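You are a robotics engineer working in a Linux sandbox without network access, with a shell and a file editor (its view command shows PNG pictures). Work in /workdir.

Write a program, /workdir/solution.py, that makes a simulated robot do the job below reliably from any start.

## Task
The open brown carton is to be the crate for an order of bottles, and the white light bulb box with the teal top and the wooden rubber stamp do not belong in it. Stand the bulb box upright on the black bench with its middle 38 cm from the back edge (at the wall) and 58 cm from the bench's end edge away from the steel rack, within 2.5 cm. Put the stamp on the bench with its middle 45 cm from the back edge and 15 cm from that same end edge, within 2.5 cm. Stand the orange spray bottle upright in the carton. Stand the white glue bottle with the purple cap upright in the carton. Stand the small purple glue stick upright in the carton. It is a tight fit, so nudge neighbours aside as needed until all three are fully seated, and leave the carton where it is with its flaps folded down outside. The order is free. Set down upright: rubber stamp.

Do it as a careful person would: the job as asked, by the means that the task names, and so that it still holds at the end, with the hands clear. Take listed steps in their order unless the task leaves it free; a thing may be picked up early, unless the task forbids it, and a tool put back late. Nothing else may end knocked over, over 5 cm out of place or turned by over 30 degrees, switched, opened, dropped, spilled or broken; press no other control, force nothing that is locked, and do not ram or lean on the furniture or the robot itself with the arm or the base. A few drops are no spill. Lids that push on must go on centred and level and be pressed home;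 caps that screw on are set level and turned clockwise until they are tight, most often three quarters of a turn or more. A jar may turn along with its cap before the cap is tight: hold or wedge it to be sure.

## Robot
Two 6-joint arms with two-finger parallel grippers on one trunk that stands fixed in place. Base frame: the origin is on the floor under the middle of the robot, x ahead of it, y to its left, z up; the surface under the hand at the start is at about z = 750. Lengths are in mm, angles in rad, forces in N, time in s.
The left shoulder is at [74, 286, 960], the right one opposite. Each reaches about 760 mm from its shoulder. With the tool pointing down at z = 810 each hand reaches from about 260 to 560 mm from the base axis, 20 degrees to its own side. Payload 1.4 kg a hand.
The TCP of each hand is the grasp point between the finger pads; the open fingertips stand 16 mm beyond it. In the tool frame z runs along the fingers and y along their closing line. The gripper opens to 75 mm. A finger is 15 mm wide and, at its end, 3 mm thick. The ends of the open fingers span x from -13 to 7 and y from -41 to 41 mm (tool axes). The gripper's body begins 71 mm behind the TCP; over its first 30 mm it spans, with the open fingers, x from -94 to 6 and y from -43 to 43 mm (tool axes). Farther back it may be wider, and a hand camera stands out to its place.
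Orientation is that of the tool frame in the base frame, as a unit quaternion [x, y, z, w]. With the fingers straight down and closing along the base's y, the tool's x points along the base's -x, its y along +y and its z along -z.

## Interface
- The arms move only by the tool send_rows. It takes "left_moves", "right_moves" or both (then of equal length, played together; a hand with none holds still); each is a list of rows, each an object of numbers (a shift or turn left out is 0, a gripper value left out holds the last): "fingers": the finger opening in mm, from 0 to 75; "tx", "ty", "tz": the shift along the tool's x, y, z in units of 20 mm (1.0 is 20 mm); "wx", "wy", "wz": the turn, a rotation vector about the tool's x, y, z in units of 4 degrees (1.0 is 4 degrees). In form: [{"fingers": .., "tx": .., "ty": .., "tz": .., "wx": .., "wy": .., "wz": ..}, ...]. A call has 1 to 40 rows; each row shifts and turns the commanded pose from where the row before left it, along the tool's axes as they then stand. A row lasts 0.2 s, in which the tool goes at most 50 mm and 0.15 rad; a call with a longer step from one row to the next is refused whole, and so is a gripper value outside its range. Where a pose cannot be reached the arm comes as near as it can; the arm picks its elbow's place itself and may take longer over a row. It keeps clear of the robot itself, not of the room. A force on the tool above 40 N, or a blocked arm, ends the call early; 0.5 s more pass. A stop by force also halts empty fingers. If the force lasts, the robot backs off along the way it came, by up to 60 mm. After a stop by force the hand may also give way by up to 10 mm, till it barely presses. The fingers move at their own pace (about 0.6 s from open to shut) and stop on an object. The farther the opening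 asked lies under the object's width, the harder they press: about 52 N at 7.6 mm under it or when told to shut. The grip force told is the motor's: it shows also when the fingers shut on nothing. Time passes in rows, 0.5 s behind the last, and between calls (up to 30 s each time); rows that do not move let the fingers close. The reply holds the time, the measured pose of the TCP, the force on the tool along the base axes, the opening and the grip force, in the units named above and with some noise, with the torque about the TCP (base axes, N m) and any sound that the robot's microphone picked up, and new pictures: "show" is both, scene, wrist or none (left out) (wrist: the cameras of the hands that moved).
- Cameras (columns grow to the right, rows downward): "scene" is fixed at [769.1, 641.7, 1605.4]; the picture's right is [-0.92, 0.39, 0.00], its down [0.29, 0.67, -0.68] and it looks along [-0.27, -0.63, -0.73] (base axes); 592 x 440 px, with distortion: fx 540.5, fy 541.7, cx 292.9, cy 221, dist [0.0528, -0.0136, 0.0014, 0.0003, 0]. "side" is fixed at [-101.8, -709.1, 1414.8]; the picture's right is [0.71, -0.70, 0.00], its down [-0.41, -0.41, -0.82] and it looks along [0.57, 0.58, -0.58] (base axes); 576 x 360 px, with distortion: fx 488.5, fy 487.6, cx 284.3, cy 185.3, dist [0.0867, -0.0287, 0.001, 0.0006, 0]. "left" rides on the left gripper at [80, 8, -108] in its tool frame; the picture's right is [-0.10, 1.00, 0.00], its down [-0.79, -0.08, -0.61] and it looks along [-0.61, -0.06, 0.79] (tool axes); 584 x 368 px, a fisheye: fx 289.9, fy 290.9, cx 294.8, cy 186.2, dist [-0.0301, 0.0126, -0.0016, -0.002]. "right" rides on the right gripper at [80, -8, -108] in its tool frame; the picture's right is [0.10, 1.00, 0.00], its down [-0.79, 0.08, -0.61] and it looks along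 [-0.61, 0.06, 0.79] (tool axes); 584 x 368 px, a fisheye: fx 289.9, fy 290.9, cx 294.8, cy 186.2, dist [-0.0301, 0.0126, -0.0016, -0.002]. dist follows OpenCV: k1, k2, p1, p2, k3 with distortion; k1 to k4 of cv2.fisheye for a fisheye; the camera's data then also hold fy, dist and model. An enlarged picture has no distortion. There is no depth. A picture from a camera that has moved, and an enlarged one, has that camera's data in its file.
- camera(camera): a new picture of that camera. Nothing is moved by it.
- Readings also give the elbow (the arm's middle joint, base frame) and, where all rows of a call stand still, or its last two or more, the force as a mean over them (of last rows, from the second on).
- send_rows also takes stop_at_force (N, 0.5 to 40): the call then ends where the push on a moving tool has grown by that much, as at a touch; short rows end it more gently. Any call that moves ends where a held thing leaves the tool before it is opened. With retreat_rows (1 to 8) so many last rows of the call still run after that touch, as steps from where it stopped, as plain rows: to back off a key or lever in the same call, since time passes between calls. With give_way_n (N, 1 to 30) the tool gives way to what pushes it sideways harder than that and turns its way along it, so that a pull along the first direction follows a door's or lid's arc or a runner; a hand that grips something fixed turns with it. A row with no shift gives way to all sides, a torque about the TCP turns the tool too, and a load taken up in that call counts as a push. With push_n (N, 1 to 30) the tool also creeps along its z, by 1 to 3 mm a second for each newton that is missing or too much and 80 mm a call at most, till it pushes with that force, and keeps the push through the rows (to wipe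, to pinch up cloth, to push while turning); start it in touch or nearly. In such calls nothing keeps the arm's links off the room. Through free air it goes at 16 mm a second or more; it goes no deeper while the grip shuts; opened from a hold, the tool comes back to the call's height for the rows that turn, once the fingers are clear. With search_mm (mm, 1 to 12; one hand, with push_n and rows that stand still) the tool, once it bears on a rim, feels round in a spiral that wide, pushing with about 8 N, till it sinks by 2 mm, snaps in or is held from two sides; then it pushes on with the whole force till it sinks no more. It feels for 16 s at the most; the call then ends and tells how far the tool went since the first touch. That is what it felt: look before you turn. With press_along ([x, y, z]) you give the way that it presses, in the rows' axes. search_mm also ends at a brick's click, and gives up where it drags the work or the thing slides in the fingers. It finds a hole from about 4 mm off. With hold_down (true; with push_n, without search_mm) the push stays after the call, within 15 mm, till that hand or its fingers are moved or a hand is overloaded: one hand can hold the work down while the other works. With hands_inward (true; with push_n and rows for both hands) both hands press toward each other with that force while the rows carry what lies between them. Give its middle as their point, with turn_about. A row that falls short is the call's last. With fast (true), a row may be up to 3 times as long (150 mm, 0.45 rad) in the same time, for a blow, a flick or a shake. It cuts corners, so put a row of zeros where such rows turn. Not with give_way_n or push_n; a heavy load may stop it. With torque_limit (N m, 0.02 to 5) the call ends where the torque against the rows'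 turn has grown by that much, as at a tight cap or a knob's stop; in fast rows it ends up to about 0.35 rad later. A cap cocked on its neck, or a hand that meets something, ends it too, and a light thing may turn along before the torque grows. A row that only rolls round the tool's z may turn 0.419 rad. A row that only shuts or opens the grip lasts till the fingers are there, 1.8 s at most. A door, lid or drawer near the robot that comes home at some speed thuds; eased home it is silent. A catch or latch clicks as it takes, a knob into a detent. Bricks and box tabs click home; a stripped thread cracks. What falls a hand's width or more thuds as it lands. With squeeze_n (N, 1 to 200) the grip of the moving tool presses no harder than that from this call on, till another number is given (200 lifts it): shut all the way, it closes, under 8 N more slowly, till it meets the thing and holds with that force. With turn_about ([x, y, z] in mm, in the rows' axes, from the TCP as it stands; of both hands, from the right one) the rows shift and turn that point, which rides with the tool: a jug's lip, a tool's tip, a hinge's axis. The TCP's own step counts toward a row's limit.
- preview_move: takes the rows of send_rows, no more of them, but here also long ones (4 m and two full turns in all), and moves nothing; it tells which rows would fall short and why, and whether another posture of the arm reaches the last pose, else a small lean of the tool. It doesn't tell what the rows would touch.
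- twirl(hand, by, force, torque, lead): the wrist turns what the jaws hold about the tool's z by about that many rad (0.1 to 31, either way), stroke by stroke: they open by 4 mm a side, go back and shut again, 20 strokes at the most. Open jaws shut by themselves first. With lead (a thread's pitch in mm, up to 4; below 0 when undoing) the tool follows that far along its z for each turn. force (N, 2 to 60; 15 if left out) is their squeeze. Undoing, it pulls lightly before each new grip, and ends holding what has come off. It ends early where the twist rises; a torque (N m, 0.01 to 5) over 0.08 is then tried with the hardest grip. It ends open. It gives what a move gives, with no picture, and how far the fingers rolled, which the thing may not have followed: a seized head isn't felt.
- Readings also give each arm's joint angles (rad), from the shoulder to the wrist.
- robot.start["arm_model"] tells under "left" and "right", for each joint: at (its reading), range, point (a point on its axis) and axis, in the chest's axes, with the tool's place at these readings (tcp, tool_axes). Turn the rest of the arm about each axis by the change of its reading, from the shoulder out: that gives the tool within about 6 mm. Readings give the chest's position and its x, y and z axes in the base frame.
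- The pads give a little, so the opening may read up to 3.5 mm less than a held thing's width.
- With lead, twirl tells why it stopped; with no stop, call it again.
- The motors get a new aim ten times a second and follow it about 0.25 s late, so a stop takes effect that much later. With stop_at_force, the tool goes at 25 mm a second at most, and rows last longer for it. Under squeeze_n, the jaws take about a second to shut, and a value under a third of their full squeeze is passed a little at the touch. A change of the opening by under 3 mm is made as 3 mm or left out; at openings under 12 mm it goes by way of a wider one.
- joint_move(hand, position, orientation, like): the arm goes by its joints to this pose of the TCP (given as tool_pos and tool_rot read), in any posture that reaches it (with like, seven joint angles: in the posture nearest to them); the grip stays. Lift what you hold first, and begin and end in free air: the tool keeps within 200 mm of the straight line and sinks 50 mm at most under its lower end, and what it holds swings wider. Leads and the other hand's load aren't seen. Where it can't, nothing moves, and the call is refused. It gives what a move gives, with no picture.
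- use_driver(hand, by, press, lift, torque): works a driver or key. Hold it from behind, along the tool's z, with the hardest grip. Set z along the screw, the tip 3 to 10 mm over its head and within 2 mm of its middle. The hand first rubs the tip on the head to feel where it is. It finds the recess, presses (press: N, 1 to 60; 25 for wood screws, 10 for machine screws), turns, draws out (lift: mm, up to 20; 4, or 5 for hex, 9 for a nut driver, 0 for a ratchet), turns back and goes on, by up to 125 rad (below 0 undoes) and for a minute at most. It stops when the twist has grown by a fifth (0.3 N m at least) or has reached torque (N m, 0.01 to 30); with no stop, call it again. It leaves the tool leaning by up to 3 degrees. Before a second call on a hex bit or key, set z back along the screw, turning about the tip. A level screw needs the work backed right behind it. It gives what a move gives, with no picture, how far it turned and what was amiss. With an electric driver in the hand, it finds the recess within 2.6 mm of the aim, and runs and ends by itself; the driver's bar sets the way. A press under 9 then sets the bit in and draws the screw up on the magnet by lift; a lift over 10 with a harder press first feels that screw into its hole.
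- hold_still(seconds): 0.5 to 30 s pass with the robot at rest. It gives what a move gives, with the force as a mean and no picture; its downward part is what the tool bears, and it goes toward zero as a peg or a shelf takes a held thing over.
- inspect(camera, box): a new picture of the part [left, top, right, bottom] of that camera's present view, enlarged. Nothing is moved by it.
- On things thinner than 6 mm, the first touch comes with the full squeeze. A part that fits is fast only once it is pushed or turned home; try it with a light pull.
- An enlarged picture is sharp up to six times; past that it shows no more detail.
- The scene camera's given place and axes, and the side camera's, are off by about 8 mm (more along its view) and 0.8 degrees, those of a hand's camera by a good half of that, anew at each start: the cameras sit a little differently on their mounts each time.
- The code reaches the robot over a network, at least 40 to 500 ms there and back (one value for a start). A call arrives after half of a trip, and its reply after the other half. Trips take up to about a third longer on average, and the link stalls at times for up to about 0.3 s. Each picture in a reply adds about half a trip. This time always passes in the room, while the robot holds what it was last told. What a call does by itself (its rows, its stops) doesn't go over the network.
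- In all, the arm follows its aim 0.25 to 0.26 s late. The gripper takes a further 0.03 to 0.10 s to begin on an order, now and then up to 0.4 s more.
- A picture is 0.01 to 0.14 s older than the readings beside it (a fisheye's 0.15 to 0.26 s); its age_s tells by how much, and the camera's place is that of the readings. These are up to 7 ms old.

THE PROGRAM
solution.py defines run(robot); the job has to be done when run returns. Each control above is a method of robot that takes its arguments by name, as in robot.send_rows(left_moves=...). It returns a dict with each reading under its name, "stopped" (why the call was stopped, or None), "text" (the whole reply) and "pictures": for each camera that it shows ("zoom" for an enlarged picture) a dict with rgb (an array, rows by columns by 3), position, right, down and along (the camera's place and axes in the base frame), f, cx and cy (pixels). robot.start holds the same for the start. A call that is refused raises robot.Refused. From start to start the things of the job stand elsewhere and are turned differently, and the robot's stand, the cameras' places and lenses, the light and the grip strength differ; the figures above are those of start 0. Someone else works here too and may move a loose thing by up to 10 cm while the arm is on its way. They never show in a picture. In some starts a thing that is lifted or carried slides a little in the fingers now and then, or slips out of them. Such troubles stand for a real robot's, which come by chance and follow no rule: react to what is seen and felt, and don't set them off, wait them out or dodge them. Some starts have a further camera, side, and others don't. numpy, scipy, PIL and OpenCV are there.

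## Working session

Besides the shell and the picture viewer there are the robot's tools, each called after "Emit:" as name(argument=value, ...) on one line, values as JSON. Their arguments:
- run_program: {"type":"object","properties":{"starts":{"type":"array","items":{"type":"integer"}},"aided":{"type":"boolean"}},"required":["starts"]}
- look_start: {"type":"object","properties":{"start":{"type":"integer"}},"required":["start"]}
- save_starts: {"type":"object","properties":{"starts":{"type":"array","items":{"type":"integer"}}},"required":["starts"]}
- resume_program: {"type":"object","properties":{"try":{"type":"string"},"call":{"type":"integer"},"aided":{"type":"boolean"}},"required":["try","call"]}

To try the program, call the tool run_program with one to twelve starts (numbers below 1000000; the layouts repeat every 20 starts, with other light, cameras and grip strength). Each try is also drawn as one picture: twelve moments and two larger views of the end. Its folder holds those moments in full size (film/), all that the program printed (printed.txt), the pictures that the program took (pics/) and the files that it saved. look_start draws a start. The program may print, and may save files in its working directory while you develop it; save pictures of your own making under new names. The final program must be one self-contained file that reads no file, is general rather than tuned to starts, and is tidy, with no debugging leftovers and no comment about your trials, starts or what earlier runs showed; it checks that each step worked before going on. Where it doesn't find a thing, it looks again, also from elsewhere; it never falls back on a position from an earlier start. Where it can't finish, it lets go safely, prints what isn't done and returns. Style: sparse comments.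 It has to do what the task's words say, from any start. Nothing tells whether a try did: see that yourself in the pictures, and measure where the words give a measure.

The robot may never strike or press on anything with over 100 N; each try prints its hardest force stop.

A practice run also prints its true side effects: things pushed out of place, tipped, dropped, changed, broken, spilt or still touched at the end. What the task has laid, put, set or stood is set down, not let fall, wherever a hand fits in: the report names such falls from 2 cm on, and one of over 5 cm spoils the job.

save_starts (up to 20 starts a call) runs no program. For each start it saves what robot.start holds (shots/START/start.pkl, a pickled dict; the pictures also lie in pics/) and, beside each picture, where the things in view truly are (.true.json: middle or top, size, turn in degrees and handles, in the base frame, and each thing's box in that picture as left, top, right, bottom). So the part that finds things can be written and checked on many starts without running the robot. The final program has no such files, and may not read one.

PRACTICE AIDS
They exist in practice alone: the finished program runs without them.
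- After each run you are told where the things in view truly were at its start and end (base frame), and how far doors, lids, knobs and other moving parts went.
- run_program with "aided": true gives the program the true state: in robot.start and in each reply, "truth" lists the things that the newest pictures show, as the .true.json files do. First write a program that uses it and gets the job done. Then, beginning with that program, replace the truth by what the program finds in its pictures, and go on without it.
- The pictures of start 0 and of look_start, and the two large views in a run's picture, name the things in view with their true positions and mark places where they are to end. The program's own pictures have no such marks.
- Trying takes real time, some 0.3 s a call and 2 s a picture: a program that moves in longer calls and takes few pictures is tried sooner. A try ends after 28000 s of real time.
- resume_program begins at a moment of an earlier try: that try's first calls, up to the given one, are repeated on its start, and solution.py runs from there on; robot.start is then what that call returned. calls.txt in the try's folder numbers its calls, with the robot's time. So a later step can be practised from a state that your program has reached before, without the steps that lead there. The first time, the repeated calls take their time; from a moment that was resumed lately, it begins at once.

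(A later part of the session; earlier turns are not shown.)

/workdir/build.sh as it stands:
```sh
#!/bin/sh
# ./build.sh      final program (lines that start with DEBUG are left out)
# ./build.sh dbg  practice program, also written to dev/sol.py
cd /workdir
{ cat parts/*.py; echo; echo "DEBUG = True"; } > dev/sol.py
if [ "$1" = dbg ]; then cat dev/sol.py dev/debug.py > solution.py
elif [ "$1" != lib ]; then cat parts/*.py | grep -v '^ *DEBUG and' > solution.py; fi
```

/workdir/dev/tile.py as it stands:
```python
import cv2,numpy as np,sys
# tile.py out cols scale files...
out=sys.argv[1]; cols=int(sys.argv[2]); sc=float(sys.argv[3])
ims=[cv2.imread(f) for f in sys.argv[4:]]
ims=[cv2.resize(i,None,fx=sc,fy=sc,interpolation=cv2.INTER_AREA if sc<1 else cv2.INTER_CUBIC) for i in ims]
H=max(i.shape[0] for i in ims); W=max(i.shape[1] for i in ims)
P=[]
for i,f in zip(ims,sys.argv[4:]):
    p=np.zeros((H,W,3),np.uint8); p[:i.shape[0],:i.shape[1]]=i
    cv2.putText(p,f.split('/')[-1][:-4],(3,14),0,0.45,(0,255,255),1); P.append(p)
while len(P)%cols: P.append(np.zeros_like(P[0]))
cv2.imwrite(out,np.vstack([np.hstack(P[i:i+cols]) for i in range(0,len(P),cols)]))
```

Emit:
run_program(starts=[536268,82623,137793,35366,219941,473375,442497,740885,98102,75289,853236,407531])

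```text
start 536268: the program ran to its end; ended at 719 s after 365 calls; force stops 0; side effects: none; picture: runs/029_start536268/film.png
truly, at the start (base frame, mm): light bulb box middle [452.0, 22.0, 808.0], turned -90.0 degrees; black bench top top [760.0, 40.0, 750.0], turned -90.0 degrees; rubber stamp middle [501.0, 71.0, 792.0], turned -90.0 degrees; small spray bottle middle [456.0, 366.0, 862.0], turned -21.0 degrees; glue bottle middle [391.0, -281.0, 837.0], turned 23.0 degrees; glue stick middle [553.0, -337.0, 798.0], turned -167.0 degrees; order carton left flap middle [439.0, 91.0, 846.0], turned to 255.0 degrees (shut 0.0, open 125.0); order carton front flap middle [414.0, -16.0, 843.0], turned to 255.0 degrees (shut 0.0, open 125.0); small spray bottle trigger middle [427.0, 377.0, 930.0], turned to -0.0 degrees (shut 0.0, open 20.0); order carton middle [480.0, 50.0, 810.0], turned -45.0 degrees; order carton back flap middle [546.0, 116.0, 843.0], turned to 255.0 degrees (shut 0.0, open 125.0); order carton right flap middle [521.0, 9.0, 846.0], turned to 255.0 degrees (shut 0.0, open 125.0)
truly, at the end (base frame, mm): light bulb box middle [674.0, -128.0, 805.0], turned -164.0 degrees; black bench top top [760.0, 40.0, 750.0], turned -90.0 degrees; rubber stamp middle [603.0, 302.0, 789.0], turned -30.0 degrees; small spray bottle middle [501.0, 79.0, 866.0], turned -15.0 degrees; glue bottle middle [441.0, 17.0, 841.0], turned 135.0 degrees; glue stick middle [489.0, 28.0, 802.0], turned 153.0 degrees; small spray bottle trigger middle [471.0, 87.0, 934.0], turned to -0.0 degrees (shut 0.0, open 20.0); order carton left flap middle [439.0, 91.0, 846.0], turned to 255.0 degrees (shut 0.0, open 125.0); order carton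 back flap middle [546.0, 116.0, 843.0], turned to 255.0 degrees (shut 0.0, open 125.0)
truly, parts that move: order carton left flap turns from 0 (shut) to 125 (open) degrees: 255 at the start, 255 to 255 on the way, 255 at the end; order carton front flap turns from 0 (shut) to 125 (open) degrees: 255 at the start, 255 to 255 on the way, 255 at the end; small spray bottle trigger turns from 0 (shut) to 20 (open) degrees: -0 at the start, -0 to -0 on the way, -0 at the end; order carton back flap turns from 0 (shut) to 125 (open) degrees: 255 at the start, 255 to 255 on the way, 255 at the end; order carton right flap turns from 0 (shut) to 125 (open) degrees: 255 at the start, 255 to 255 on the way, 255 at the end; tape dispenser hub spring slides from 0 (shut) to 3 (open) mm: 1.1 at the start, 1.1 to 1.1 on the way, 1.1 at the end; tape dispenser guard turns from 10 (shut) to 80 (open) degrees: 0 at the start, 0 to 0 on the way, 0 at the end; tape dispenser roller turns from 0 (shut) to 360 (open) degrees: -0 at the start, -0 to -0 on the way, -0 at the end
Trouble: the bulb box has moved.
All done.

start 82623: the program ran to its end; ended at 639 s after 309 calls; force stops 0; side effects: none; picture: runs/029_start82623/film.png
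truly, at the start (base frame, mm): light bulb box middle [402.0, -28.0, 808.0], turned -90.0 degrees; black bench top top [710.0, -10.0, 750.0], turned -90.0 degrees; rubber stamp middle [451.0, 21.0, 792.0], turned -90.0 degrees; small spray bottle middle [313.0, 172.0, 862.0], turned 170.0 degrees; order carton top [430.0, 0.0, 754.0], turned -45.0 degrees; glue bottle middle [311.0, -154.0, 837.0], turned 14.0 degrees; glue stick middle [463.0, -353.0, 798.0], turned -166.0 degrees; small spray bottle trigger middle [344.0, 167.0, 930.0], turned to -0.0 degrees (shut 0.0, open 20.0); order carton left flap middle [389.0, 41.0, 846.0], turned to 255.0 degrees (shut 0.0, open 125.0); order carton front flap middle [364.0, -66.0, 843.0], turned to 255.0 degrees (shut 0.0, open 125.0); order carton middle [430.0, 0.0, 810.0], turned -45.0 degrees; order carton right flap middle [471.0, -41.0, 846.0], turned to 255.0 degrees (shut 0.0, open 125.0); order carton back flap middle [496.0, 66.0, 843.0], turned to 255.0 degrees (shut 0.0, open 125.0)
truly, at the end (base frame, mm): light bulb box middle [620.0, -178.0, 805.0], turned -164.0 degrees; black bench top top [710.0, -10.0, 750.0], turned -90.0 degrees; rubber stamp middle [552.0, 249.0, 789.0], turned -46.0 degrees; small spray bottle middle [407.0, -33.0, 866.0], turned 105.0 degrees; glue bottle middle [463.0, 38.0, 841.0], turned -30.0 degrees; glue stick middle [455.0, -12.0, 802.0], turned 75.0 degrees; small spray bottle trigger middle [415.0, -63.0, 934.0], turned to -0.0 degrees (shut 0.0, open 20.0); order carton front flap middle [365.0, -66.0, 843.0], turned to 255.0 degrees (shut 0.0, open 125.0); order carton left flap middle [390.0, 41.0, 846.0], turned to 255.0 degrees (shut 0.0, open 125.0); sponge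 middle [540.0, -465.0, 766.0]
truly, parts that move: small spray bottle trigger turns from 0 (shut) to 20 (open) degrees: -0 at the start, -0 to -0 on the way, -0 at the end; order carton left flap turns from 0 (shut) to 125 (open) degrees: 255 at the start, 255 to 255 on the way, 255 at the end; order carton front flap turns from 0 (shut) to 125 (open) degrees: 255 at the start, 255 to 255 on the way, 255 at the end; order carton right flap turns from 0 (shut) to 125 (open) degrees: 255 at the start, 255 to 255 on the way, 255 at the end; order carton back flap turns from 0 (shut) to 125 (open) degrees: 255 at the start, 255 to 255 on the way, 255 at the end; tape dispenser hub spring slides from 0 (shut) to 3 (open) mm: 1.1 at the start, 1.1 to 1.1 on the way, 1.1 at the end; tape dispenser guard turns from 10 (shut) to 80 (open) degrees: 0 at the start, 0 to 0 on the way, 0 at the end
All done.

start 137793: the program ran to its end; ended at 666 s after 348 calls; force stops 0; side effects: none; picture: runs/029_start137793/film.png
truly, at the start (base frame, mm): light bulb box middle [452.0, -128.0, 808.0], turned -90.0 degrees; black bench top top [760.0, -110.0, 750.0], turned -90.0 degrees; rubber stamp middle [501.0, -79.0, 792.0], turned -90.0 degrees; small spray bottle middle [462.0, 205.0, 862.0], turned -78.0 degrees; glue bottle middle [412.0, -248.0, 837.0], turned 5.0 degrees; glue stick middle [607.0, -471.0, 798.0], turned 83.0 degrees; order carton front flap middle [414.0, -166.0, 843.0], turned to 255.0 degrees (shut 0.0, open 125.0); order carton left flap middle [439.0, -59.0, 846.0], turned to 255.0 degrees (shut 0.0, open 125.0); small spray bottle trigger middle [456.0, 235.0, 930.0], turned to -0.0 degrees (shut 0.0, open 20.0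); order carton right flap middle [521.0, -141.0, 846.0], turned to 255.0 degrees (shut 0.0, open 125.0); order carton middle [480.0, -100.0, 810.0], turned -45.0 degrees; order carton back flap middle [546.0, -34.0, 843.0], turned to 255.0 degrees (shut 0.0, open 125.0)
truly, at the end (base frame, mm): light bulb box middle [673.0, -276.0, 805.0], turned -180.0 degrees; black bench top top [760.0, -110.0, 750.0], turned -90.0 degrees; rubber stamp middle [598.0, 150.0, 789.0], turned -14.0 degrees; small spray bottle middle [451.0, -121.0, 866.0], turned -75.0 degrees; glue bottle middle [508.0, -66.0, 841.0], turned -15.0 degrees; glue stick middle [503.0, -112.0, 802.0], turned 1.0 degrees; order carton front flap middle [414.0, -166.0, 843.0], turned to 255.0 degrees (shut 0.0, open 125.0); small spray bottle trigger middle [443.0, -92.0, 934.0], turned to -0.0 degrees (shut 0.0, open 20.0); order carton right flap middle [521.0, -141.0, 846.0], turned to 255.0 degrees (shut 0.0, open 125.0); order carton left flap middle [439.0, -59.0, 846.0], turned to 255.0 degrees (shut 0.0, open 125.0)
truly, parts that move: order carton front flap turns from 0 (shut) to 125 (open) degrees: 255 at the start, 255 to 255 on the way, 255 at the end; order carton left flap turns from 0 (shut) to 125 (open) degrees: 255 at the start, 255 to 255 on the way, 255 at the end; small spray bottle trigger turns from 0 (shut) to 20 (open) degrees: -0 at the start, -0 to -0 on the way, -0 at the end; order carton right flap turns from 0 (shut) to 125 (open) degrees: 255 at the start, 255 to 255 on the way, 255 at the end; order carton back flap turns from 0 (shut) to 125 (open) degrees: 255 at the start, 255 to 255 on the way, 255 at the end; tape dispenser hub spring slides from 0 (shut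) to 3 (open) mm: 1.1 at the start, 1.1 to 1.1 on the way, 1.1 at the end; tape dispenser guard turns from 10 (shut) to 80 (open) degrees: 0 at the start, 0 to 0 on the way, 0 at the end
All done.

start 35366: the program ran to its end; ended at 785 s after 400 calls; force stops 0; side effects: none; picture: runs/029_start35366/film.png
truly, at the start (base frame, mm): light bulb box middle [452.0, 22.0, 808.0], turned -90.0 degrees; black bench top top [760.0, 40.0, 750.0], turned -90.0 degrees; rubber stamp middle [501.0, 71.0, 792.0], turned -90.0 degrees; small spray bottle middle [417.0, 294.0, 862.0], turned -84.0 degrees; glue bottle middle [341.0, -243.0, 837.0], turned 177.0 degrees; glue stick middle [684.0, -242.0, 798.0], turned -90.0 degrees; order carton left flap middle [439.0, 91.0, 846.0], turned to 255.0 degrees (shut 0.0, open 125.0); small spray bottle trigger middle [414.0, 325.0, 930.0], turned to -0.0 degrees (shut 0.0, open 20.0); order carton front flap middle [414.0, -16.0, 843.0], turned to 255.0 degrees (shut 0.0, open 125.0); order carton middle [480.0, 50.0, 810.0], turned -45.0 degrees; order carton back flap middle [546.0, 116.0, 843.0], turned to 255.0 degrees (shut 0.0, open 125.0); order carton right flap middle [521.0, 9.0, 846.0], turned to 255.0 degrees (shut 0.0, open 125.0); sponge middle [590.0, -415.0, 766.0]
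truly, at the end (base frame, mm): light bulb box middle [667.0, -132.0, 805.0], turned -164.0 degrees; black bench top top [760.0, 40.0, 750.0], turned -90.0 degrees; rubber stamp middle [601.0, 297.0, 789.0], turned -60.0 degrees; small spray bottle middle [460.0, 19.0, 866.0], turned 165.0 degrees; glue bottle middle [493.0, 81.0, 841.0], turned -151.0 degrees; glue stick middle [507.0, 41.0, 802.0], turned -52.0 degrees; order carton left flap middle [439.0, 90.0, 846.0], turned to 255.0 degrees (shut 0.0, open 125.0)
truly, parts that move: order carton left flap turns from 0 (shut) to 125 (open) degrees: 255 at the start, 255 to 255 on the way, 255 at the end; small spray bottle trigger turns from 0 (shut) to 20 (open) degrees: -0 at the start, -0 to -0 on the way, -0 at the end; order carton front flap turns from 0 (shut) to 125 (open) degrees: 255 at the start, 255 to 255 on the way, 255 at the end; order carton back flap turns from 0 (shut) to 125 (open) degrees: 255 at the start, 255 to 255 on the way, 255 at the end; order carton right flap turns from 0 (shut) to 125 (open) degrees: 255 at the start, 255 to 255 on the way, 255 at the end; tape dispenser hub spring slides from 0 (shut) to 3 (open) mm: 1.1 at the start, 1.1 to 1.1 on the way, 1.1 at the end; tape dispenser guard turns from 10 (shut) to 80 (open) degrees: 0 at the start, 0 to 0 on the way, 0 at the end
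All done.

start 219941: the program ran to its end; ended at 588 s after 299 calls; force stops 0; side effects: none; picture: runs/029_start219941/film.png
truly, at the start (base frame, mm): light bulb box middle [402.0, 22.0, 808.0], turned -90.0 degrees; black bench top top [710.0, 40.0, 750.0], turned -90.0 degrees; rubber stamp middle [451.0, 71.0, 792.0], turned -90.0 degrees; small spray bottle middle [320.0, 239.0, 862.0], turned 166.0 degrees; glue bottle middle [376.0, -227.0, 837.0], turned -126.0 degrees; glue stick middle [478.0, -126.0, 798.0], turned -12.0 degrees; small spray bottle trigger middle [350.0, 232.0, 930.0], turned to -0.0 degrees (shut 0.0, open 20.0); order carton left flap middle [389.0, 91.0, 846.0], turned to 255.0 degrees (shut 0.0, open 125.0); order carton front flap middle [364.0, -16.0, 843.0], turned to 255.0 degrees (shut 0.0, open 125.0); order carton back flap middle [496.0, 116.0, 843.0], turned to 255.0 degrees (shut 0.0, open 125.0); order carton middle [430.0, 50.0, 810.0], turned -45.0 degrees; order carton right flap middle [471.0, 9.0, 846.0], turned to 255.0 degrees (shut 0.0, open 125.0); sponge middle [540.0, -415.0, 766.0]
truly, at the end (base frame, mm): light bulb box middle [617.0, -128.0, 805.0], turned -150.0 degrees; black bench top top [710.0, 40.0, 750.0], turned -90.0 degrees; rubber stamp middle [550.0, 301.0, 789.0], turned -46.0 degrees; small spray bottle middle [405.0, 15.0, 866.0], turned 91.0 degrees; glue bottle middle [464.0, 91.0, 841.0], turned -44.0 degrees; glue stick middle [457.0, 38.0, 802.0], turned -43.0 degrees; order carton left flap middle [389.0, 91.0, 846.0], turned to 255.0 degrees (shut 0.0, open 125.0); small spray bottle trigger middle [406.0, -15.0, 934.0], turned to -0.0 degrees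 (shut 0.0, open 20.0); order carton back flap middle [496.0, 116.0, 843.0], turned to 255.0 degrees (shut 0.0, open 125.0); order carton front flap middle [364.0, -16.0, 843.0], turned to 255.0 degrees (shut 0.0, open 125.0); sponge middle [540.0, -415.0, 766.0]
truly, parts that move: small spray bottle trigger turns from 0 (shut) to 20 (open) degrees: -0 at the start, -0 to -0 on the way, -0 at the end; order carton left flap turns from 0 (shut) to 125 (open) degrees: 255 at the start, 255 to 255 on the way, 255 at the end; order carton front flap turns from 0 (shut) to 125 (open) degrees: 255 at the start, 255 to 255 on the way, 255 at the end; order carton back flap turns from 0 (shut) to 125 (open) degrees: 255 at the start, 255 to 255 on the way, 255 at the end; order carton right flap turns from 0 (shut) to 125 (open) degrees: 255 at the start, 255 to 255 on the way, 255 at the end; tape dispenser hub spring slides from 0 (shut) to 3 (open) mm: 1.1 at the start, 1.1 to 1.1 on the way, 1.1 at the end; tape dispenser guard turns from 10 (shut) to 80 (open) degrees: 0 at the start, 0 to 0 on the way, 0 at the end
All done.

start 473375: the program ran to its end; ended at 526 s after 294 calls; force stops 0; side effects: none; picture: runs/029_start473375/film.png
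truly, at the start (base frame, mm): light bulb box middle [302.0, -78.0, 808.0], turned -90.0 degrees; black bench top top [610.0, -60.0, 750.0], turned -90.0 degrees; rubber stamp middle [351.0, -29.0, 792.0], turned -90.0 degrees; small spray bottle middle [263.0, 175.0, 862.0], turned 173.0 degrees; order carton top [330.0, -50.0, 754.0], turned -45.0 degrees; glue bottle middle [268.0, -330.0, 837.0], turned 112.0 degrees; glue stick middle [400.0, -206.0, 798.0], turned -157.0 degrees; order carton left flap middle [289.0, -9.0, 846.0], turned to 255.0 degrees (shut 0.0, open 125.0); small spray bottle trigger middle [294.0, 171.0, 930.0], turned to -0.0 degrees (shut 0.0, open 20.0); order carton back flap middle [396.0, 16.0, 843.0], turned to 255.0 degrees (shut 0.0, open 125.0); order carton front flap middle [264.0, -116.0, 843.0], turned to 255.0 degrees (shut 0.0, open 125.0); order carton right flap middle [371.0, -91.0, 846.0], turned to 255.0 degrees (shut 0.0, open 125.0); order carton middle [330.0, -50.0, 810.0], turned -45.0 degrees; sponge middle [440.0, -515.0, 766.0]
truly, at the end (base frame, mm): light bulb box middle [519.0, -228.0, 805.0], turned -90.0 degrees; black bench top top [610.0, -60.0, 750.0], turned -90.0 degrees; rubber stamp middle [453.0, 202.0, 789.0], turned -61.0 degrees; small spray bottle middle [360.0, -28.0, 866.0], turned 105.0 degrees; glue bottle middle [302.0, -84.0, 841.0], turned 165.0 degrees; glue stick middle [304.0, -37.0, 802.0], turned 170.0 degrees; order carton front flap middle [264.0, -116.0, 843.0], turned to 255.0 degrees (shut 0.0, open 125.0); small spray bottle trigger middle [368.0, -58.0, 934.0], turned to -0.0 degrees (shut 0.0, open 20.0); order carton right flap middle [371.0, -91.0, 846.0], turned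 to 255.0 degrees (shut 0.0, open 125.0); sponge middle [440.0, -515.0, 766.0]; order carton left flap middle [289.0, -9.0, 846.0], turned to 255.0 degrees (shut 0.0, open 125.0); order carton middle [330.0, -50.0, 810.0], turned -45.0 degrees; order carton back flap middle [396.0, 16.0, 843.0], turned to 255.0 degrees (shut 0.0, open 125.0)
truly, parts that move: order carton left flap turns from 0 (shut) to 125 (open) degrees: 255 at the start, 255 to 255 on the way, 255 at the end; small spray bottle trigger turns from 0 (shut) to 20 (open) degrees: -0 at the start, -0 to -0 on the way, -0 at the end; order carton back flap turns from 0 (shut) to 125 (open) degrees: 255 at the start, 255 to 255 on the way, 255 at the end; order carton front flap turns from 0 (shut) to 125 (open) degrees: 255 at the start, 255 to 255 on the way, 255 at the end; order carton right flap turns from 0 (shut) to 125 (open) degrees: 255 at the start, 255 to 255 on the way, 255 at the end; tape dispenser hub spring slides from 0 (shut) to 3 (open) mm: 1.1 at the start, 1.1 to 1.1 on the way, 1.1 at the end; tape dispenser guard turns from 10 (shut) to 80 (open) degrees: 0 at the start, 0 to 0 on the way, 0 at the end
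All done.

start 442497: the program ran to its end; ended at 650 s after 290 calls; force stops 0; side effects: none; picture: runs/029_start442497/film.png
truly, at the start (base frame, mm): light bulb box middle [402.0, 22.0, 808.0], turned -90.0 degrees; black bench top top [710.0, 40.0, 750.0], turned -90.0 degrees; rubber stamp middle [451.0, 71.0, 792.0], turned -90.0 degrees; small spray bottle middle [369.0, 286.0, 862.0], turned 31.0 degrees; glue bottle middle [256.0, -130.0, 837.0], turned -112.0 degrees; glue stick middle [552.0, -146.0, 798.0], turned -103.0 degrees; small spray bottle trigger middle [342.0, 270.0, 930.0], turned to -0.0 degrees (shut 0.0, open 20.0); order carton left flap middle [389.0, 91.0, 846.0], turned to 255.0 degrees (shut 0.0, open 125.0); order carton front flap middle [364.0, -16.0, 843.0], turned to 255.0 degrees (shut 0.0, open 125.0); order carton back flap middle [496.0, 116.0, 843.0], turned to 255.0 degrees (shut 0.0, open 125.0); order carton middle [430.0, 50.0, 810.0], turned -45.0 degrees; order carton right flap middle [471.0, 9.0, 846.0], turned to 255.0 degrees (shut 0.0, open 125.0); sponge middle [540.0, -415.0, 766.0]
truly, at the end (base frame, mm): light bulb box middle [618.0, -129.0, 805.0], turned -165.0 degrees; black bench top top [710.0, 40.0, 750.0], turned -90.0 degrees; rubber stamp middle [551.0, 301.0, 789.0], turned -75.0 degrees; small spray bottle middle [448.0, 75.0, 866.0], turned -1.0 degrees; glue bottle middle [395.0, 19.0, 841.0], turned -45.0 degrees; glue stick middle [448.0, 24.0, 802.0], turned -127.0 degrees; small spray bottle trigger middle [417.0, 75.0, 934.0], turned to -0.0 degrees (shut 0.0, open 20.0); order carton left flap middle [389.0, 91.0, 846.0], turned to 255.0 degrees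 (shut 0.0, open 125.0); order carton back flap middle [496.0, 116.0, 843.0], turned to 255.0 degrees (shut 0.0, open 125.0); order carton front flap middle [364.0, -16.0, 843.0], turned to 255.0 degrees (shut 0.0, open 125.0); sponge middle [540.0, -415.0, 766.0]; order carton middle [430.0, 50.0, 810.0], turned -45.0 degrees
truly, parts that move: small spray bottle trigger turns from 0 (shut) to 20 (open) degrees: -0 at the start, -0 to -0 on the way, -0 at the end; order carton left flap turns from 0 (shut) to 125 (open) degrees: 255 at the start, 255 to 255 on the way, 255 at the end; order carton front flap turns from 0 (shut) to 125 (open) degrees: 255 at the start, 255 to 255 on the way, 255 at the end; order carton back flap turns from 0 (shut) to 125 (open) degrees: 255 at the start, 255 to 255 on the way, 255 at the end; order carton right flap turns from 0 (shut) to 125 (open) degrees: 255 at the start, 255 to 255 on the way, 255 at the end; tape dispenser hub spring slides from 0 (shut) to 3 (open) mm: 1.1 at the start, 1.1 to 1.1 on the way, 1.1 at the end; tape dispenser guard turns from 10 (shut) to 80 (open) degrees: 0 at the start, 0 to 0 on the way, 0 at the end; tape dispenser roller turns from 0 (shut) to 360 (open) degrees: -0 at the start, -0 to -0 on the way, -0 at the end
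All done.

start 740885: the program ran to its end; ended at 617 s after 292 calls; force stops 0; side effects: none; picture: runs/029_start740885/film.png
truly, at the start (base frame, mm): light bulb box middle [352.0, -78.0, 808.0], turned -90.0 degrees; black bench top top [660.0, -60.0, 750.0], turned -90.0 degrees; rubber stamp middle [401.0, -29.0, 792.0], turned -90.0 degrees; small spray bottle middle [391.0, 158.0, 862.0], turned -128.0 degrees; glue bottle middle [335.0, -353.0, 837.0], turned -63.0 degrees; glue stick middle [470.0, -419.0, 798.0], turned 23.0 degrees; order carton left flap middle [339.0, -9.0, 846.0], turned to 255.0 degrees (shut 0.0, open 125.0); order carton front flap middle [314.0, -116.0, 843.0], turned to 255.0 degrees (shut 0.0, open 125.0); small spray bottle trigger middle [410.0, 182.0, 930.0], turned to -0.0 degrees (shut 0.0, open 20.0); order carton back flap middle [446.0, 16.0, 843.0], turned to 255.0 degrees (shut 0.0, open 125.0); order carton middle [380.0, -50.0, 810.0], turned -45.0 degrees; order carton right flap middle [421.0, -91.0, 846.0], turned to 255.0 degrees (shut 0.0, open 125.0); sponge middle [490.0, -515.0, 766.0]
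truly, at the end (base frame, mm): light bulb box middle [563.0, -232.0, 805.0], turned -74.0 degrees; black bench top top [660.0, -60.0, 750.0], turned -90.0 degrees; rubber stamp middle [494.0, 200.0, 789.0], turned -149.0 degrees; small spray bottle middle [413.0, -21.0, 866.0], turned -180.0 degrees; glue bottle middle [344.0, -86.0, 841.0], turned -45.0 degrees; glue stick middle [392.0, -72.0, 802.0], turned -84.0 degrees; order carton front flap middle [315.0, -116.0, 843.0], turned to 255.0 degrees (shut 0.0, open 125.0); order carton right flap middle [422.0, -91.0, 846.0], turned to 255.0 degrees (shut 0.0, open 125.0); small spray bottle trigger middle [443.0, -21.0, 934.0], turned to -0.0 degrees (shut 0.0, open 20.0); sponge middle [490.0, -515.0, 766.0]; order carton left flap middle [339.0, -9.0, 846.0], turned to 255.0 degrees (shut 0.0, open 125.0); order carton middle [380.0, -50.0, 810.0], turned -45.0 degrees
truly, parts that move: order carton left flap turns from 0 (shut) to 125 (open) degrees: 255 at the start, 255 to 255 on the way, 255 at the end; order carton front flap turns from 0 (shut) to 125 (open) degrees: 255 at the start, 255 to 255 on the way, 255 at the end; small spray bottle trigger turns from 0 (shut) to 20 (open) degrees: -0 at the start, -0 to -0 on the way, -0 at the end; order carton back flap turns from 0 (shut) to 125 (open) degrees: 255 at the start, 255 to 255 on the way, 255 at the end; order carton right flap turns from 0 (shut) to 125 (open) degrees: 255 at the start, 255 to 255 on the way, 255 at the end; tape dispenser hub spring slides from 0 (shut) to 3 (open) mm: 1.1 at the start, 1.1 to 1.1 on the way, 1.1 at the end; tape dispenser guard turns from 10 (shut) to 80 (open) degrees: 0 at the start, 0 to 0 on the way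, 0 at the end
All done.

start 98102: the program ran to its end; ended at 653 s after 387 calls; force stops 0; side effects: none; picture: runs/029_start98102/film.png
truly, at the start (base frame, mm): light bulb box middle [452.0, 72.0, 808.0], turned -90.0 degrees; black bench top top [760.0, 90.0, 750.0], turned -90.0 degrees; rubber stamp middle [501.0, 121.0, 792.0], turned -90.0 degrees; small spray bottle middle [468.0, 282.0, 862.0], turned -149.0 degrees; order carton top [480.0, 100.0, 754.0], turned -45.0 degrees; glue bottle middle [382.0, -69.0, 837.0], turned 169.0 degrees; glue stick middle [669.0, -224.0, 798.0], turned 158.0 degrees; order carton left flap middle [439.0, 141.0, 846.0], turned to 255.0 degrees (shut 0.0, open 125.0); small spray bottle trigger middle [494.0, 298.0, 930.0], turned to -0.0 degrees (shut 0.0, open 20.0); order carton front flap middle [414.0, 34.0, 843.0], turned to 255.0 degrees (shut 0.0, open 125.0); order carton back flap middle [546.0, 166.0, 843.0], turned to 255.0 degrees (shut 0.0, open 125.0); order carton middle [480.0, 100.0, 810.0], turned -45.0 degrees; order carton right flap middle [521.0, 59.0, 846.0], turned to 255.0 degrees (shut 0.0, open 125.0); sponge middle [590.0, -365.0, 766.0]
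truly, at the end (base frame, mm): light bulb box middle [664.0, -80.0, 805.0], turned -121.0 degrees; black bench top top [760.0, 90.0, 750.0], turned -90.0 degrees; rubber stamp middle [599.0, 351.0, 789.0], turned -61.0 degrees; small spray bottle middle [458.0, 66.0, 866.0], turned 105.0 degrees; glue bottle middle [510.0, 132.0, 841.0], turned 164.0 degrees; glue stick middle [506.0, 88.0, 802.0], turned 164.0 degrees; order carton left flap middle [439.0, 141.0, 846.0], turned to 255.0 degrees (shut 0.0, open 125.0); small spray bottle trigger middle [466.0, 36.0, 934.0], turned to -0.0 degrees (shut 0.0, open 20.0); order carton back flap middle [546.0, 165.0, 843.0], turned to 255.0 degrees (shut 0.0, open 125.0); order carton front flap middle [415.0, 34.0, 843.0], turned to 255.0 degrees (shut 0.0, open 125.0)
truly, parts that move: order carton left flap turns from 0 (shut) to 125 (open) degrees: 255 at the start, 255 to 255 on the way, 255 at the end; small spray bottle trigger turns from 0 (shut) to 20 (open) degrees: -0 at the start, -0 to -0 on the way, -0 at the end; order carton front flap turns from 0 (shut) to 125 (open) degrees: 255 at the start, 255 to 255 on the way, 255 at the end; order carton back flap turns from 0 (shut) to 125 (open) degrees: 255 at the start, 255 to 255 on the way, 255 at the end; order carton right flap turns from 0 (shut) to 125 (open) degrees: 255 at the start, 255 to 255 on the way, 255 at the end; tape dispenser hub spring slides from 0 (shut) to 3 (open) mm: 1.1 at the start, 1.1 to 1.1 on the way, 1.1 at the end; tape dispenser guard turns from 10 (shut) to 80 (open) degrees: 0 at the start, 0 to 0 on the way, 0 at the end
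All done.

start 75289: the program ran to its end; ended at 724 s after 432 calls; force stops 0; side effects: none; picture: runs/029_start75289/film.png
truly, at the start (base frame, mm): light bulb box middle [502.0, -78.0, 808.0], turned -90.0 degrees; black bench top top [810.0, -60.0, 750.0], turned -90.0 degrees; rubber stamp middle [551.0, -29.0, 792.0], turned -90.0 degrees; small spray bottle middle [457.0, 148.0, 862.0], turned -66.0 degrees; glue bottle middle [426.0, -308.0, 837.0], turned 144.0 degrees; glue stick middle [743.0, -291.0, 798.0], turned -148.0 degrees; small spray bottle trigger middle [444.0, 176.0, 930.0], turned to -0.0 degrees (shut 0.0, open 20.0); order carton front flap middle [464.0, -116.0, 843.0], turned to 255.0 degrees (shut 0.0, open 125.0); order carton left flap middle [489.0, -9.0, 846.0], turned to 255.0 degrees (shut 0.0, open 125.0); order carton right flap middle [571.0, -91.0, 846.0], turned to 255.0 degrees (shut 0.0, open 125.0); order carton middle [530.0, -50.0, 810.0], turned -45.0 degrees; order carton back flap middle [596.0, 16.0, 843.0], turned to 255.0 degrees (shut 0.0, open 125.0)
truly, at the end (base frame, mm): light bulb box middle [722.0, -226.0, 805.0], turned -75.0 degrees; black bench top top [810.0, -60.0, 750.0], turned -90.0 degrees; rubber stamp middle [655.0, 203.0, 789.0], turned -91.0 degrees; small spray bottle middle [547.0, -21.0, 866.0], turned -16.0 degrees; glue bottle middle [498.0, -84.0, 841.0], turned 121.0 degrees; glue stick middle [545.0, -75.0, 802.0], turned 128.0 degrees; order carton front flap middle [464.0, -116.0, 843.0], turned to 255.0 degrees (shut 0.0, open 125.0)
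truly, parts that move: small spray bottle trigger turns from 0 (shut) to 20 (open) degrees: -0 at the start, -0 to -0 on the way, -0 at the end; order carton front flap turns from 0 (shut) to 125 (open) degrees: 255 at the start, 255 to 255 on the way, 255 at the end; order carton left flap turns from 0 (shut) to 125 (open) degrees: 255 at the start, 255 to 255 on the way, 255 at the end; order carton right flap turns from 0 (shut) to 125 (open) degrees: 255 at the start, 255 to 255 on the way, 255 at the end; order carton back flap turns from 0 (shut) to 125 (open) degrees: 255 at the start, 255 to 255 on the way, 255 at the end; tape dispenser hub spring slides from 0 (shut) to 3 (open) mm: 1.1 at the start, 1.1 to 1.1 on the way, 1.1 at the end; tape dispenser guard turns from 10 (shut) to 80 (open) degrees: 0 at the start, 0 to 0 on the way, 0 at the end
All done.

start 853236: the program ran to its end; ended at 523 s after 290 calls; force stops 0; side effects: none; picture: runs/029_start853236/film.png
truly, at the start (base frame, mm): light bulb box middle [402.0, -128.0, 808.0], turned -90.0 degrees; black bench top top [710.0, -110.0, 750.0], turned -90.0 degrees; rubber stamp middle [451.0, -79.0, 792.0], turned -90.0 degrees; small spray bottle middle [282.0, 157.0, 862.0], turned 167.0 degrees; glue bottle middle [372.0, -270.0, 837.0], turned 30.0 degrees; glue stick middle [482.0, -249.0, 798.0], turned -28.0 degrees; small spray bottle trigger middle [312.0, 150.0, 930.0], turned to -0.0 degrees (shut 0.0, open 20.0); order carton front flap middle [364.0, -166.0, 843.0], turned to 255.0 degrees (shut 0.0, open 125.0); order carton left flap middle [389.0, -59.0, 846.0], turned to 255.0 degrees (shut 0.0, open 125.0); order carton right flap middle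 [471.0, -141.0, 846.0], turned to 255.0 degrees (shut 0.0, open 125.0); order carton back flap middle [496.0, -34.0, 843.0], turned to 255.0 degrees (shut 0.0, open 125.0); order carton middle [430.0, -100.0, 810.0], turned -45.0 degrees
truly, at the end (base frame, mm): light bulb box middle [623.0, -280.0, 805.0], turned -90.0 degrees; black bench top top [710.0, -110.0, 750.0], turned -90.0 degrees; rubber stamp middle [553.0, 150.0, 789.0], turned -61.0 degrees; small spray bottle middle [405.0, -137.0, 866.0], turned 105.0 degrees; glue bottle middle [462.0, -66.0, 841.0], turned 150.0 degrees; glue stick middle [453.0, -113.0, 802.0], turned 100.0 degrees; small spray bottle trigger middle [413.0, -166.0, 934.0], turned to -0.0 degrees (shut 0.0, open 20.0); order carton front flap middle [364.0, -166.0, 843.0], turned to 255.0 degrees (shut 0.0, open 125.0); order carton right flap middle [471.0, -142.0, 846.0], turned to 255.0 degrees (shut 0.0, open 125.0); order carton left flap middle [389.0, -59.0, 846.0], turned to 255.0 degrees (shut 0.0, open 125.0); order carton middle [430.0, -101.0, 810.0], turned -45.0 degrees
truly, parts that move: small spray bottle trigger turns from 0 (shut) to 20 (open) degrees: -0 at the start, -0 to -0 on the way, -0 at the end; order carton front flap turns from 0 (shut) to 125 (open) degrees: 255 at the start, 255 to 255 on the way, 255 at the end; order carton left flap turns from 0 (shut) to 125 (open) degrees: 255 at the start, 255 to 255 on the way, 255 at the end; order carton right flap turns from 0 (shut) to 125 (open) degrees: 255 at the start, 255 to 255 on the way, 255 at the end; order carton back flap turns from 0 (shut) to 125 (open) degrees: 255 at the start, 255 to 255 on the way, 255 at the end; tape dispenser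 hub spring slides from 0 (shut) to 3 (open) mm: 1.1 at the start, 1.1 to 1.1 on the way, 1.1 at the end; tape dispenser guard turns from 10 (shut) to 80 (open) degrees: 0 at the start, 0 to 0 on the way, 0 at the end
All done.

start 407531: the program ran to its end; ended at 642 s after 296 calls; force stops 0; side effects: none; picture: runs/029_start407531/film.png
truly, at the start (base frame, mm): light bulb box middle [352.0, 22.0, 808.0], turned -90.0 degrees; black bench top top [660.0, 40.0, 750.0], turned -90.0 degrees; rubber stamp middle [401.0, 71.0, 792.0], turned -90.0 degrees; small spray bottle middle [401.0, 244.0, 862.0], turned -34.0 degrees; glue bottle middle [392.0, -284.0, 837.0], turned -167.0 degrees; glue stick middle [412.0, -107.0, 798.0], turned -59.0 degrees; order carton left flap middle [339.0, 91.0, 846.0], turned to 255.0 degrees (shut 0.0, open 125.0); small spray bottle trigger middle [375.0, 261.0, 930.0], turned to -0.0 degrees (shut 0.0, open 20.0); order carton front flap middle [314.0, -16.0, 843.0], turned to 255.0 degrees (shut 0.0, open 125.0); order carton back flap middle [446.0, 116.0, 843.0], turned to 255.0 degrees (shut 0.0, open 125.0); order carton right flap middle [421.0, 9.0, 846.0], turned to 255.0 degrees (shut 0.0, open 125.0); order carton middle [380.0, 50.0, 810.0], turned -45.0 degrees; sponge middle [490.0, -415.0, 766.0]
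truly, at the end (base frame, mm): light bulb box middle [566.0, -132.0, 805.0], turned -150.0 degrees; black bench top top [660.0, 40.0, 750.0], turned -90.0 degrees; rubber stamp middle [501.0, 299.0, 789.0], turned -75.0 degrees; small spray bottle middle [408.0, 88.0, 866.0], turned -75.0 degrees; glue bottle middle [358.0, 14.0, 841.0], turned -180.0 degrees; glue stick middle [357.0, 62.0, 802.0], turned -118.0 degrees; small spray bottle trigger middle [400.0, 118.0, 934.0], turned to -0.0 degrees (shut 0.0, open 20.0); order carton left flap middle [339.0, 91.0, 846.0], turned to 255.0 degrees (shut 0.0, open 125.0); sponge middle [490.0, -415.0, 766.0]; order carton back flap middle [446.0, 115.0, 843.0], turned to 255.0 degrees (shut 0.0, open 125.0); order carton front flap middle [314.0, -16.0, 843.0], turned to 255.0 degrees (shut 0.0, open 125.0)
truly, parts that move: order carton left flap turns from 0 (shut) to 125 (open) degrees: 255 at the start, 255 to 255 on the way, 255 at the end; small spray bottle trigger turns from 0 (shut) to 20 (open) degrees: -0 at the start, -0 to -0 on the way, -0 at the end; order carton front flap turns from 0 (shut) to 125 (open) degrees: 255 at the start, 255 to 255 on the way, 255 at the end; order carton back flap turns from 0 (shut) to 125 (open) degrees: 255 at the start, 255 to 255 on the way, 255 at the end; order carton right flap turns from 0 (shut) to 125 (open) degrees: 255 at the start, 255 to 255 on the way, 255 at the end; tape dispenser hub spring slides from 0 (shut) to 3 (open) mm: 1.1 at the start, 1.1 to 1.1 on the way, 1.1 at the end; tape dispenser guard turns from 10 (shut) to 80 (open) degrees: 0 at the start, 0 to 0 on the way, 0 at the end
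Not in place: glue stick.
```

View /workdir/runs/029_start407531/film.png

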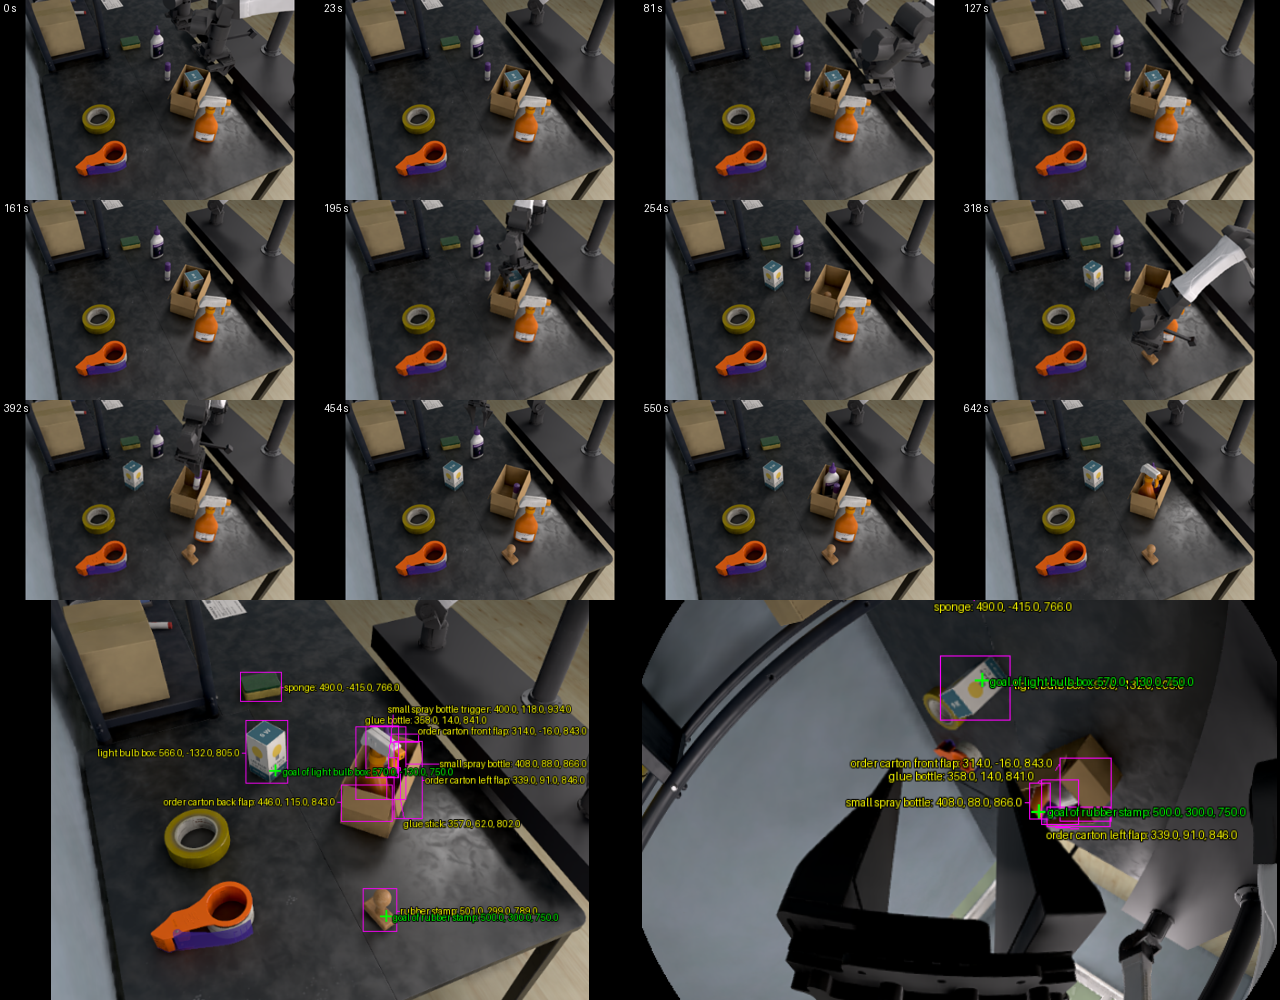

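```bash
cd /workdir; tail -32 runs/029_start407531/calls.txt | cut -c1-100; ls runs/029_start407531/pics | grep png | tail -22
```

```text
265 597.4 s inspect
266 598.1 s inspect
267 598.6 s camera
268 601.1 s send_rows
269 601.6 s inspect
270 602.1 s inspect
271 602.7 s camera
272 606.5 s send_rows
273 607.9 s send_rows
274 608.3 s inspect
275 608.9 s inspect
276 609.5 s camera
277 613.8 s send_rows
278 614.2 s inspect
279 614.8 s inspect
280 615.4 s camera
281 618.1 s send_rows
282 620.4 s send_rows
283 620.8 s inspect
284 621.4 s inspect
285 622.0 s camera
286 623.8 s send_rows
287 625.9 s send_rows
288 630.0 s send_rows
289 630.4 s inspect
290 631.0 s inspect
291 631.6 s camera
292 639.4 s send_rows
293 639.8 s camera
294 640.4 s camera
295 641.0 s camera
296 641.6 s camera
298_zoom.png
299_zoom.png
300_left.png
302_zoom.png
303_zoom.png
304_left.png
307_zoom.png
308_zoom.png
309_left.png
312_zoom.png
313_zoom.png
314_left.png
317_zoom.png
318_zoom.png
319_left.png
323_zoom.png
324_zoom.png
325_left.png
327_scene.png
328_side.png
329_left.png
330_right.png
```

```bash
cd /workdir && P=runs/029_start407531/pics && python dev/tile.py dev/t.png 4 0.62 $P/312_zoom.png $P/313_zoom.png $P/314_left.png $P/323_zoom.png $P/324_zoom.png $P/325_left.png $P/327_scene.png $P/328_side.png && ./build.sh dbg
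```

```text
(no output)
```

View /workdir/dev/t.png

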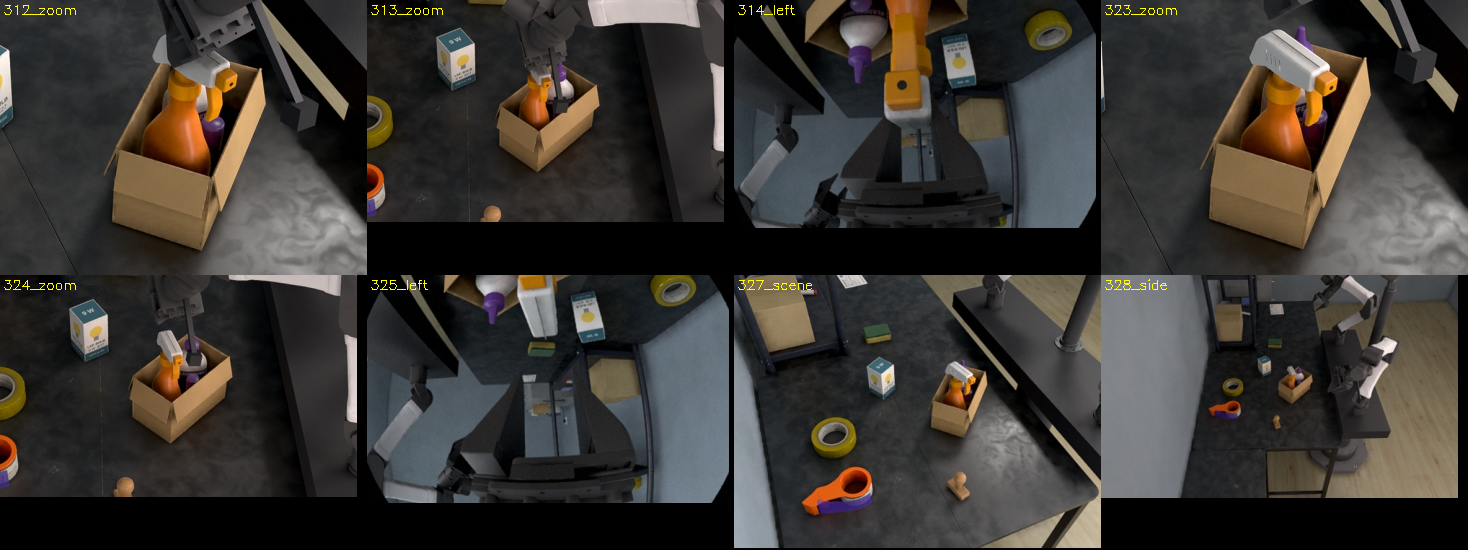

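Emit:
run_program(starts=[407531], aided=true)

```text
start 407531: the program ran to its end; ended at 641 s after 294 calls; force stops 0; side effects: none; picture: runs/030_start407531/film.png
truly, at the start (base frame, mm): light bulb box middle [352.0, 22.0, 808.0], turned -90.0 degrees; black bench top top [660.0, 40.0, 750.0], turned -90.0 degrees; rubber stamp middle [401.0, 71.0, 792.0], turned -90.0 degrees; small spray bottle middle [401.0, 244.0, 862.0], turned -34.0 degrees; glue bottle middle [392.0, -284.0, 837.0], turned -167.0 degrees; glue stick middle [412.0, -107.0, 798.0], turned -59.0 degrees; order carton left flap middle [339.0, 91.0, 846.0], turned to 255.0 degrees (shut 0.0, open 125.0); small spray bottle trigger middle [375.0, 261.0, 930.0], turned to -0.0 degrees (shut 0.0, open 20.0); order carton front flap middle [314.0, -16.0, 843.0], turned to 255.0 degrees (shut 0.0, open 125.0); order carton back flap middle [446.0, 116.0, 843.0], turned to 255.0 degrees (shut 0.0, open 125.0); order carton right flap middle [421.0, 9.0, 846.0], turned to 255.0 degrees (shut 0.0, open 125.0); order carton middle [380.0, 50.0, 810.0], turned -45.0 degrees; sponge middle [490.0, -415.0, 766.0]
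truly, at the end (base frame, mm): light bulb box middle [568.0, -128.0, 805.0], turned -165.0 degrees; black bench top top [660.0, 40.0, 750.0], turned -90.0 degrees; rubber stamp middle [504.0, 301.0, 789.0], turned -61.0 degrees; small spray bottle middle [355.0, 31.0, 866.0], turned -90.0 degrees; glue bottle middle [413.0, 82.0, 841.0], turned 166.0 degrees; glue stick middle [406.0, 32.0, 802.0], turned -100.0 degrees; small spray bottle trigger middle [355.0, 62.0, 934.0], turned to -0.0 degrees (shut 0.0, open 20.0); order carton left flap middle [339.0, 91.0, 846.0], turned to 255.0 degrees (shut 0.0, open 125.0); sponge middle [490.0, -415.0, 766.0]; order carton back flap middle [446.0, 116.0, 843.0], turned to 255.0 degrees (shut 0.0, open 125.0); order carton front flap middle [315.0, -16.0, 843.0], turned to 255.0 degrees (shut 0.0, open 125.0)
truly, parts that move: order carton left flap turns from 0 (shut) to 125 (open) degrees: 255 at the start, 255 to 255 on the way, 255 at the end; small spray bottle trigger turns from 0 (shut) to 20 (open) degrees: -0 at the start, -0 to -0 on the way, -0 at the end; order carton front flap turns from 0 (shut) to 125 (open) degrees: 255 at the start, 255 to 255 on the way, 255 at the end; order carton back flap turns from 0 (shut) to 125 (open) degrees: 255 at the start, 255 to 255 on the way, 255 at the end; order carton right flap turns from 0 (shut) to 125 (open) degrees: 255 at the start, 255 to 255 on the way, 255 at the end; tape dispenser hub spring slides from 0 (shut) to 3 (open) mm: 1.1 at the start, 1.1 to 1.1 on the way, 1.1 at the end; tape dispenser guard turns from 10 (shut) to 80 (open) degrees: 0 at the start, 0 to 0 on the way, 0 at the end
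All done.
calls 294 pics 180 t 638 cpu 105
```

```bash
cd /workdir && ls runs/029_start407531 && cat runs/029_start407531/pics/323_zoom.json | head -c 900; echo; cat runs/029_start407531/pics/329_left.json | head -c 900; echo; cat dev/t_lean.py | head -50
```

```text
calls.txt
film
film.png
pics
printed.txt
solution.py
{"position": [797.4, 709.8, 1634.7], "right": [-0.9301, 0.3672, 0.0], "down": [0.2766, 0.7006, -0.6578], "along": [-0.2415, -0.6118, -0.7532], "f": 1698.5, "cx": 102.5, "cy": 282.5, "age_s": 0.096}
{"position": [170.7, 462.9, 1132.0], "right": [0.7237, 0.2869, 0.6277], "down": [-0.3975, -0.5702, 0.7189], "along": [0.5641, -0.7698, -0.2987], "f": 289.9, "cx": 294.8, "cy": 186.2, "fy": 290.9, "dist": [-0.0301, 0.0126, -0.0016, -0.002], "model": "fisheye", "age_s": 0.171}
from util import *
run=sys.argv[1]; verbose=len(sys.argv)>3
sol.DEBUG=verbose
L=load(run)
for e in L:
    if e['n'] not in eval(sys.argv[2]): continue
    views=[unpack(v) for v in e['views']]
    w=World(e['state'],e['cov'],e['bench']); known=set(w.things)-{'glue','stick'}
    for n in ('glue','stick'): w.drop(n)
    off=(w.state['carton']-true_poses(e['truth'].values())['carton'])[:3,3]*[1,1,0]
    for n in ('glue','stick'):
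        w.add(n,shift(400,-400,750),LOOSE); t=time.time(); ok=w.find(n,views,known)
        print(e['n'],[v.camera for v in views],n,ok,(middle_of(n,w.state[n])-off-e['truth'][n]['centre']).round(1),'lean',round(lean(w.state[n])/DEG),e['truth'][n]['tilt'],'t',round(time.time()-t,1))
        if ok: known.add(n)
        else: w.drop(n)
```

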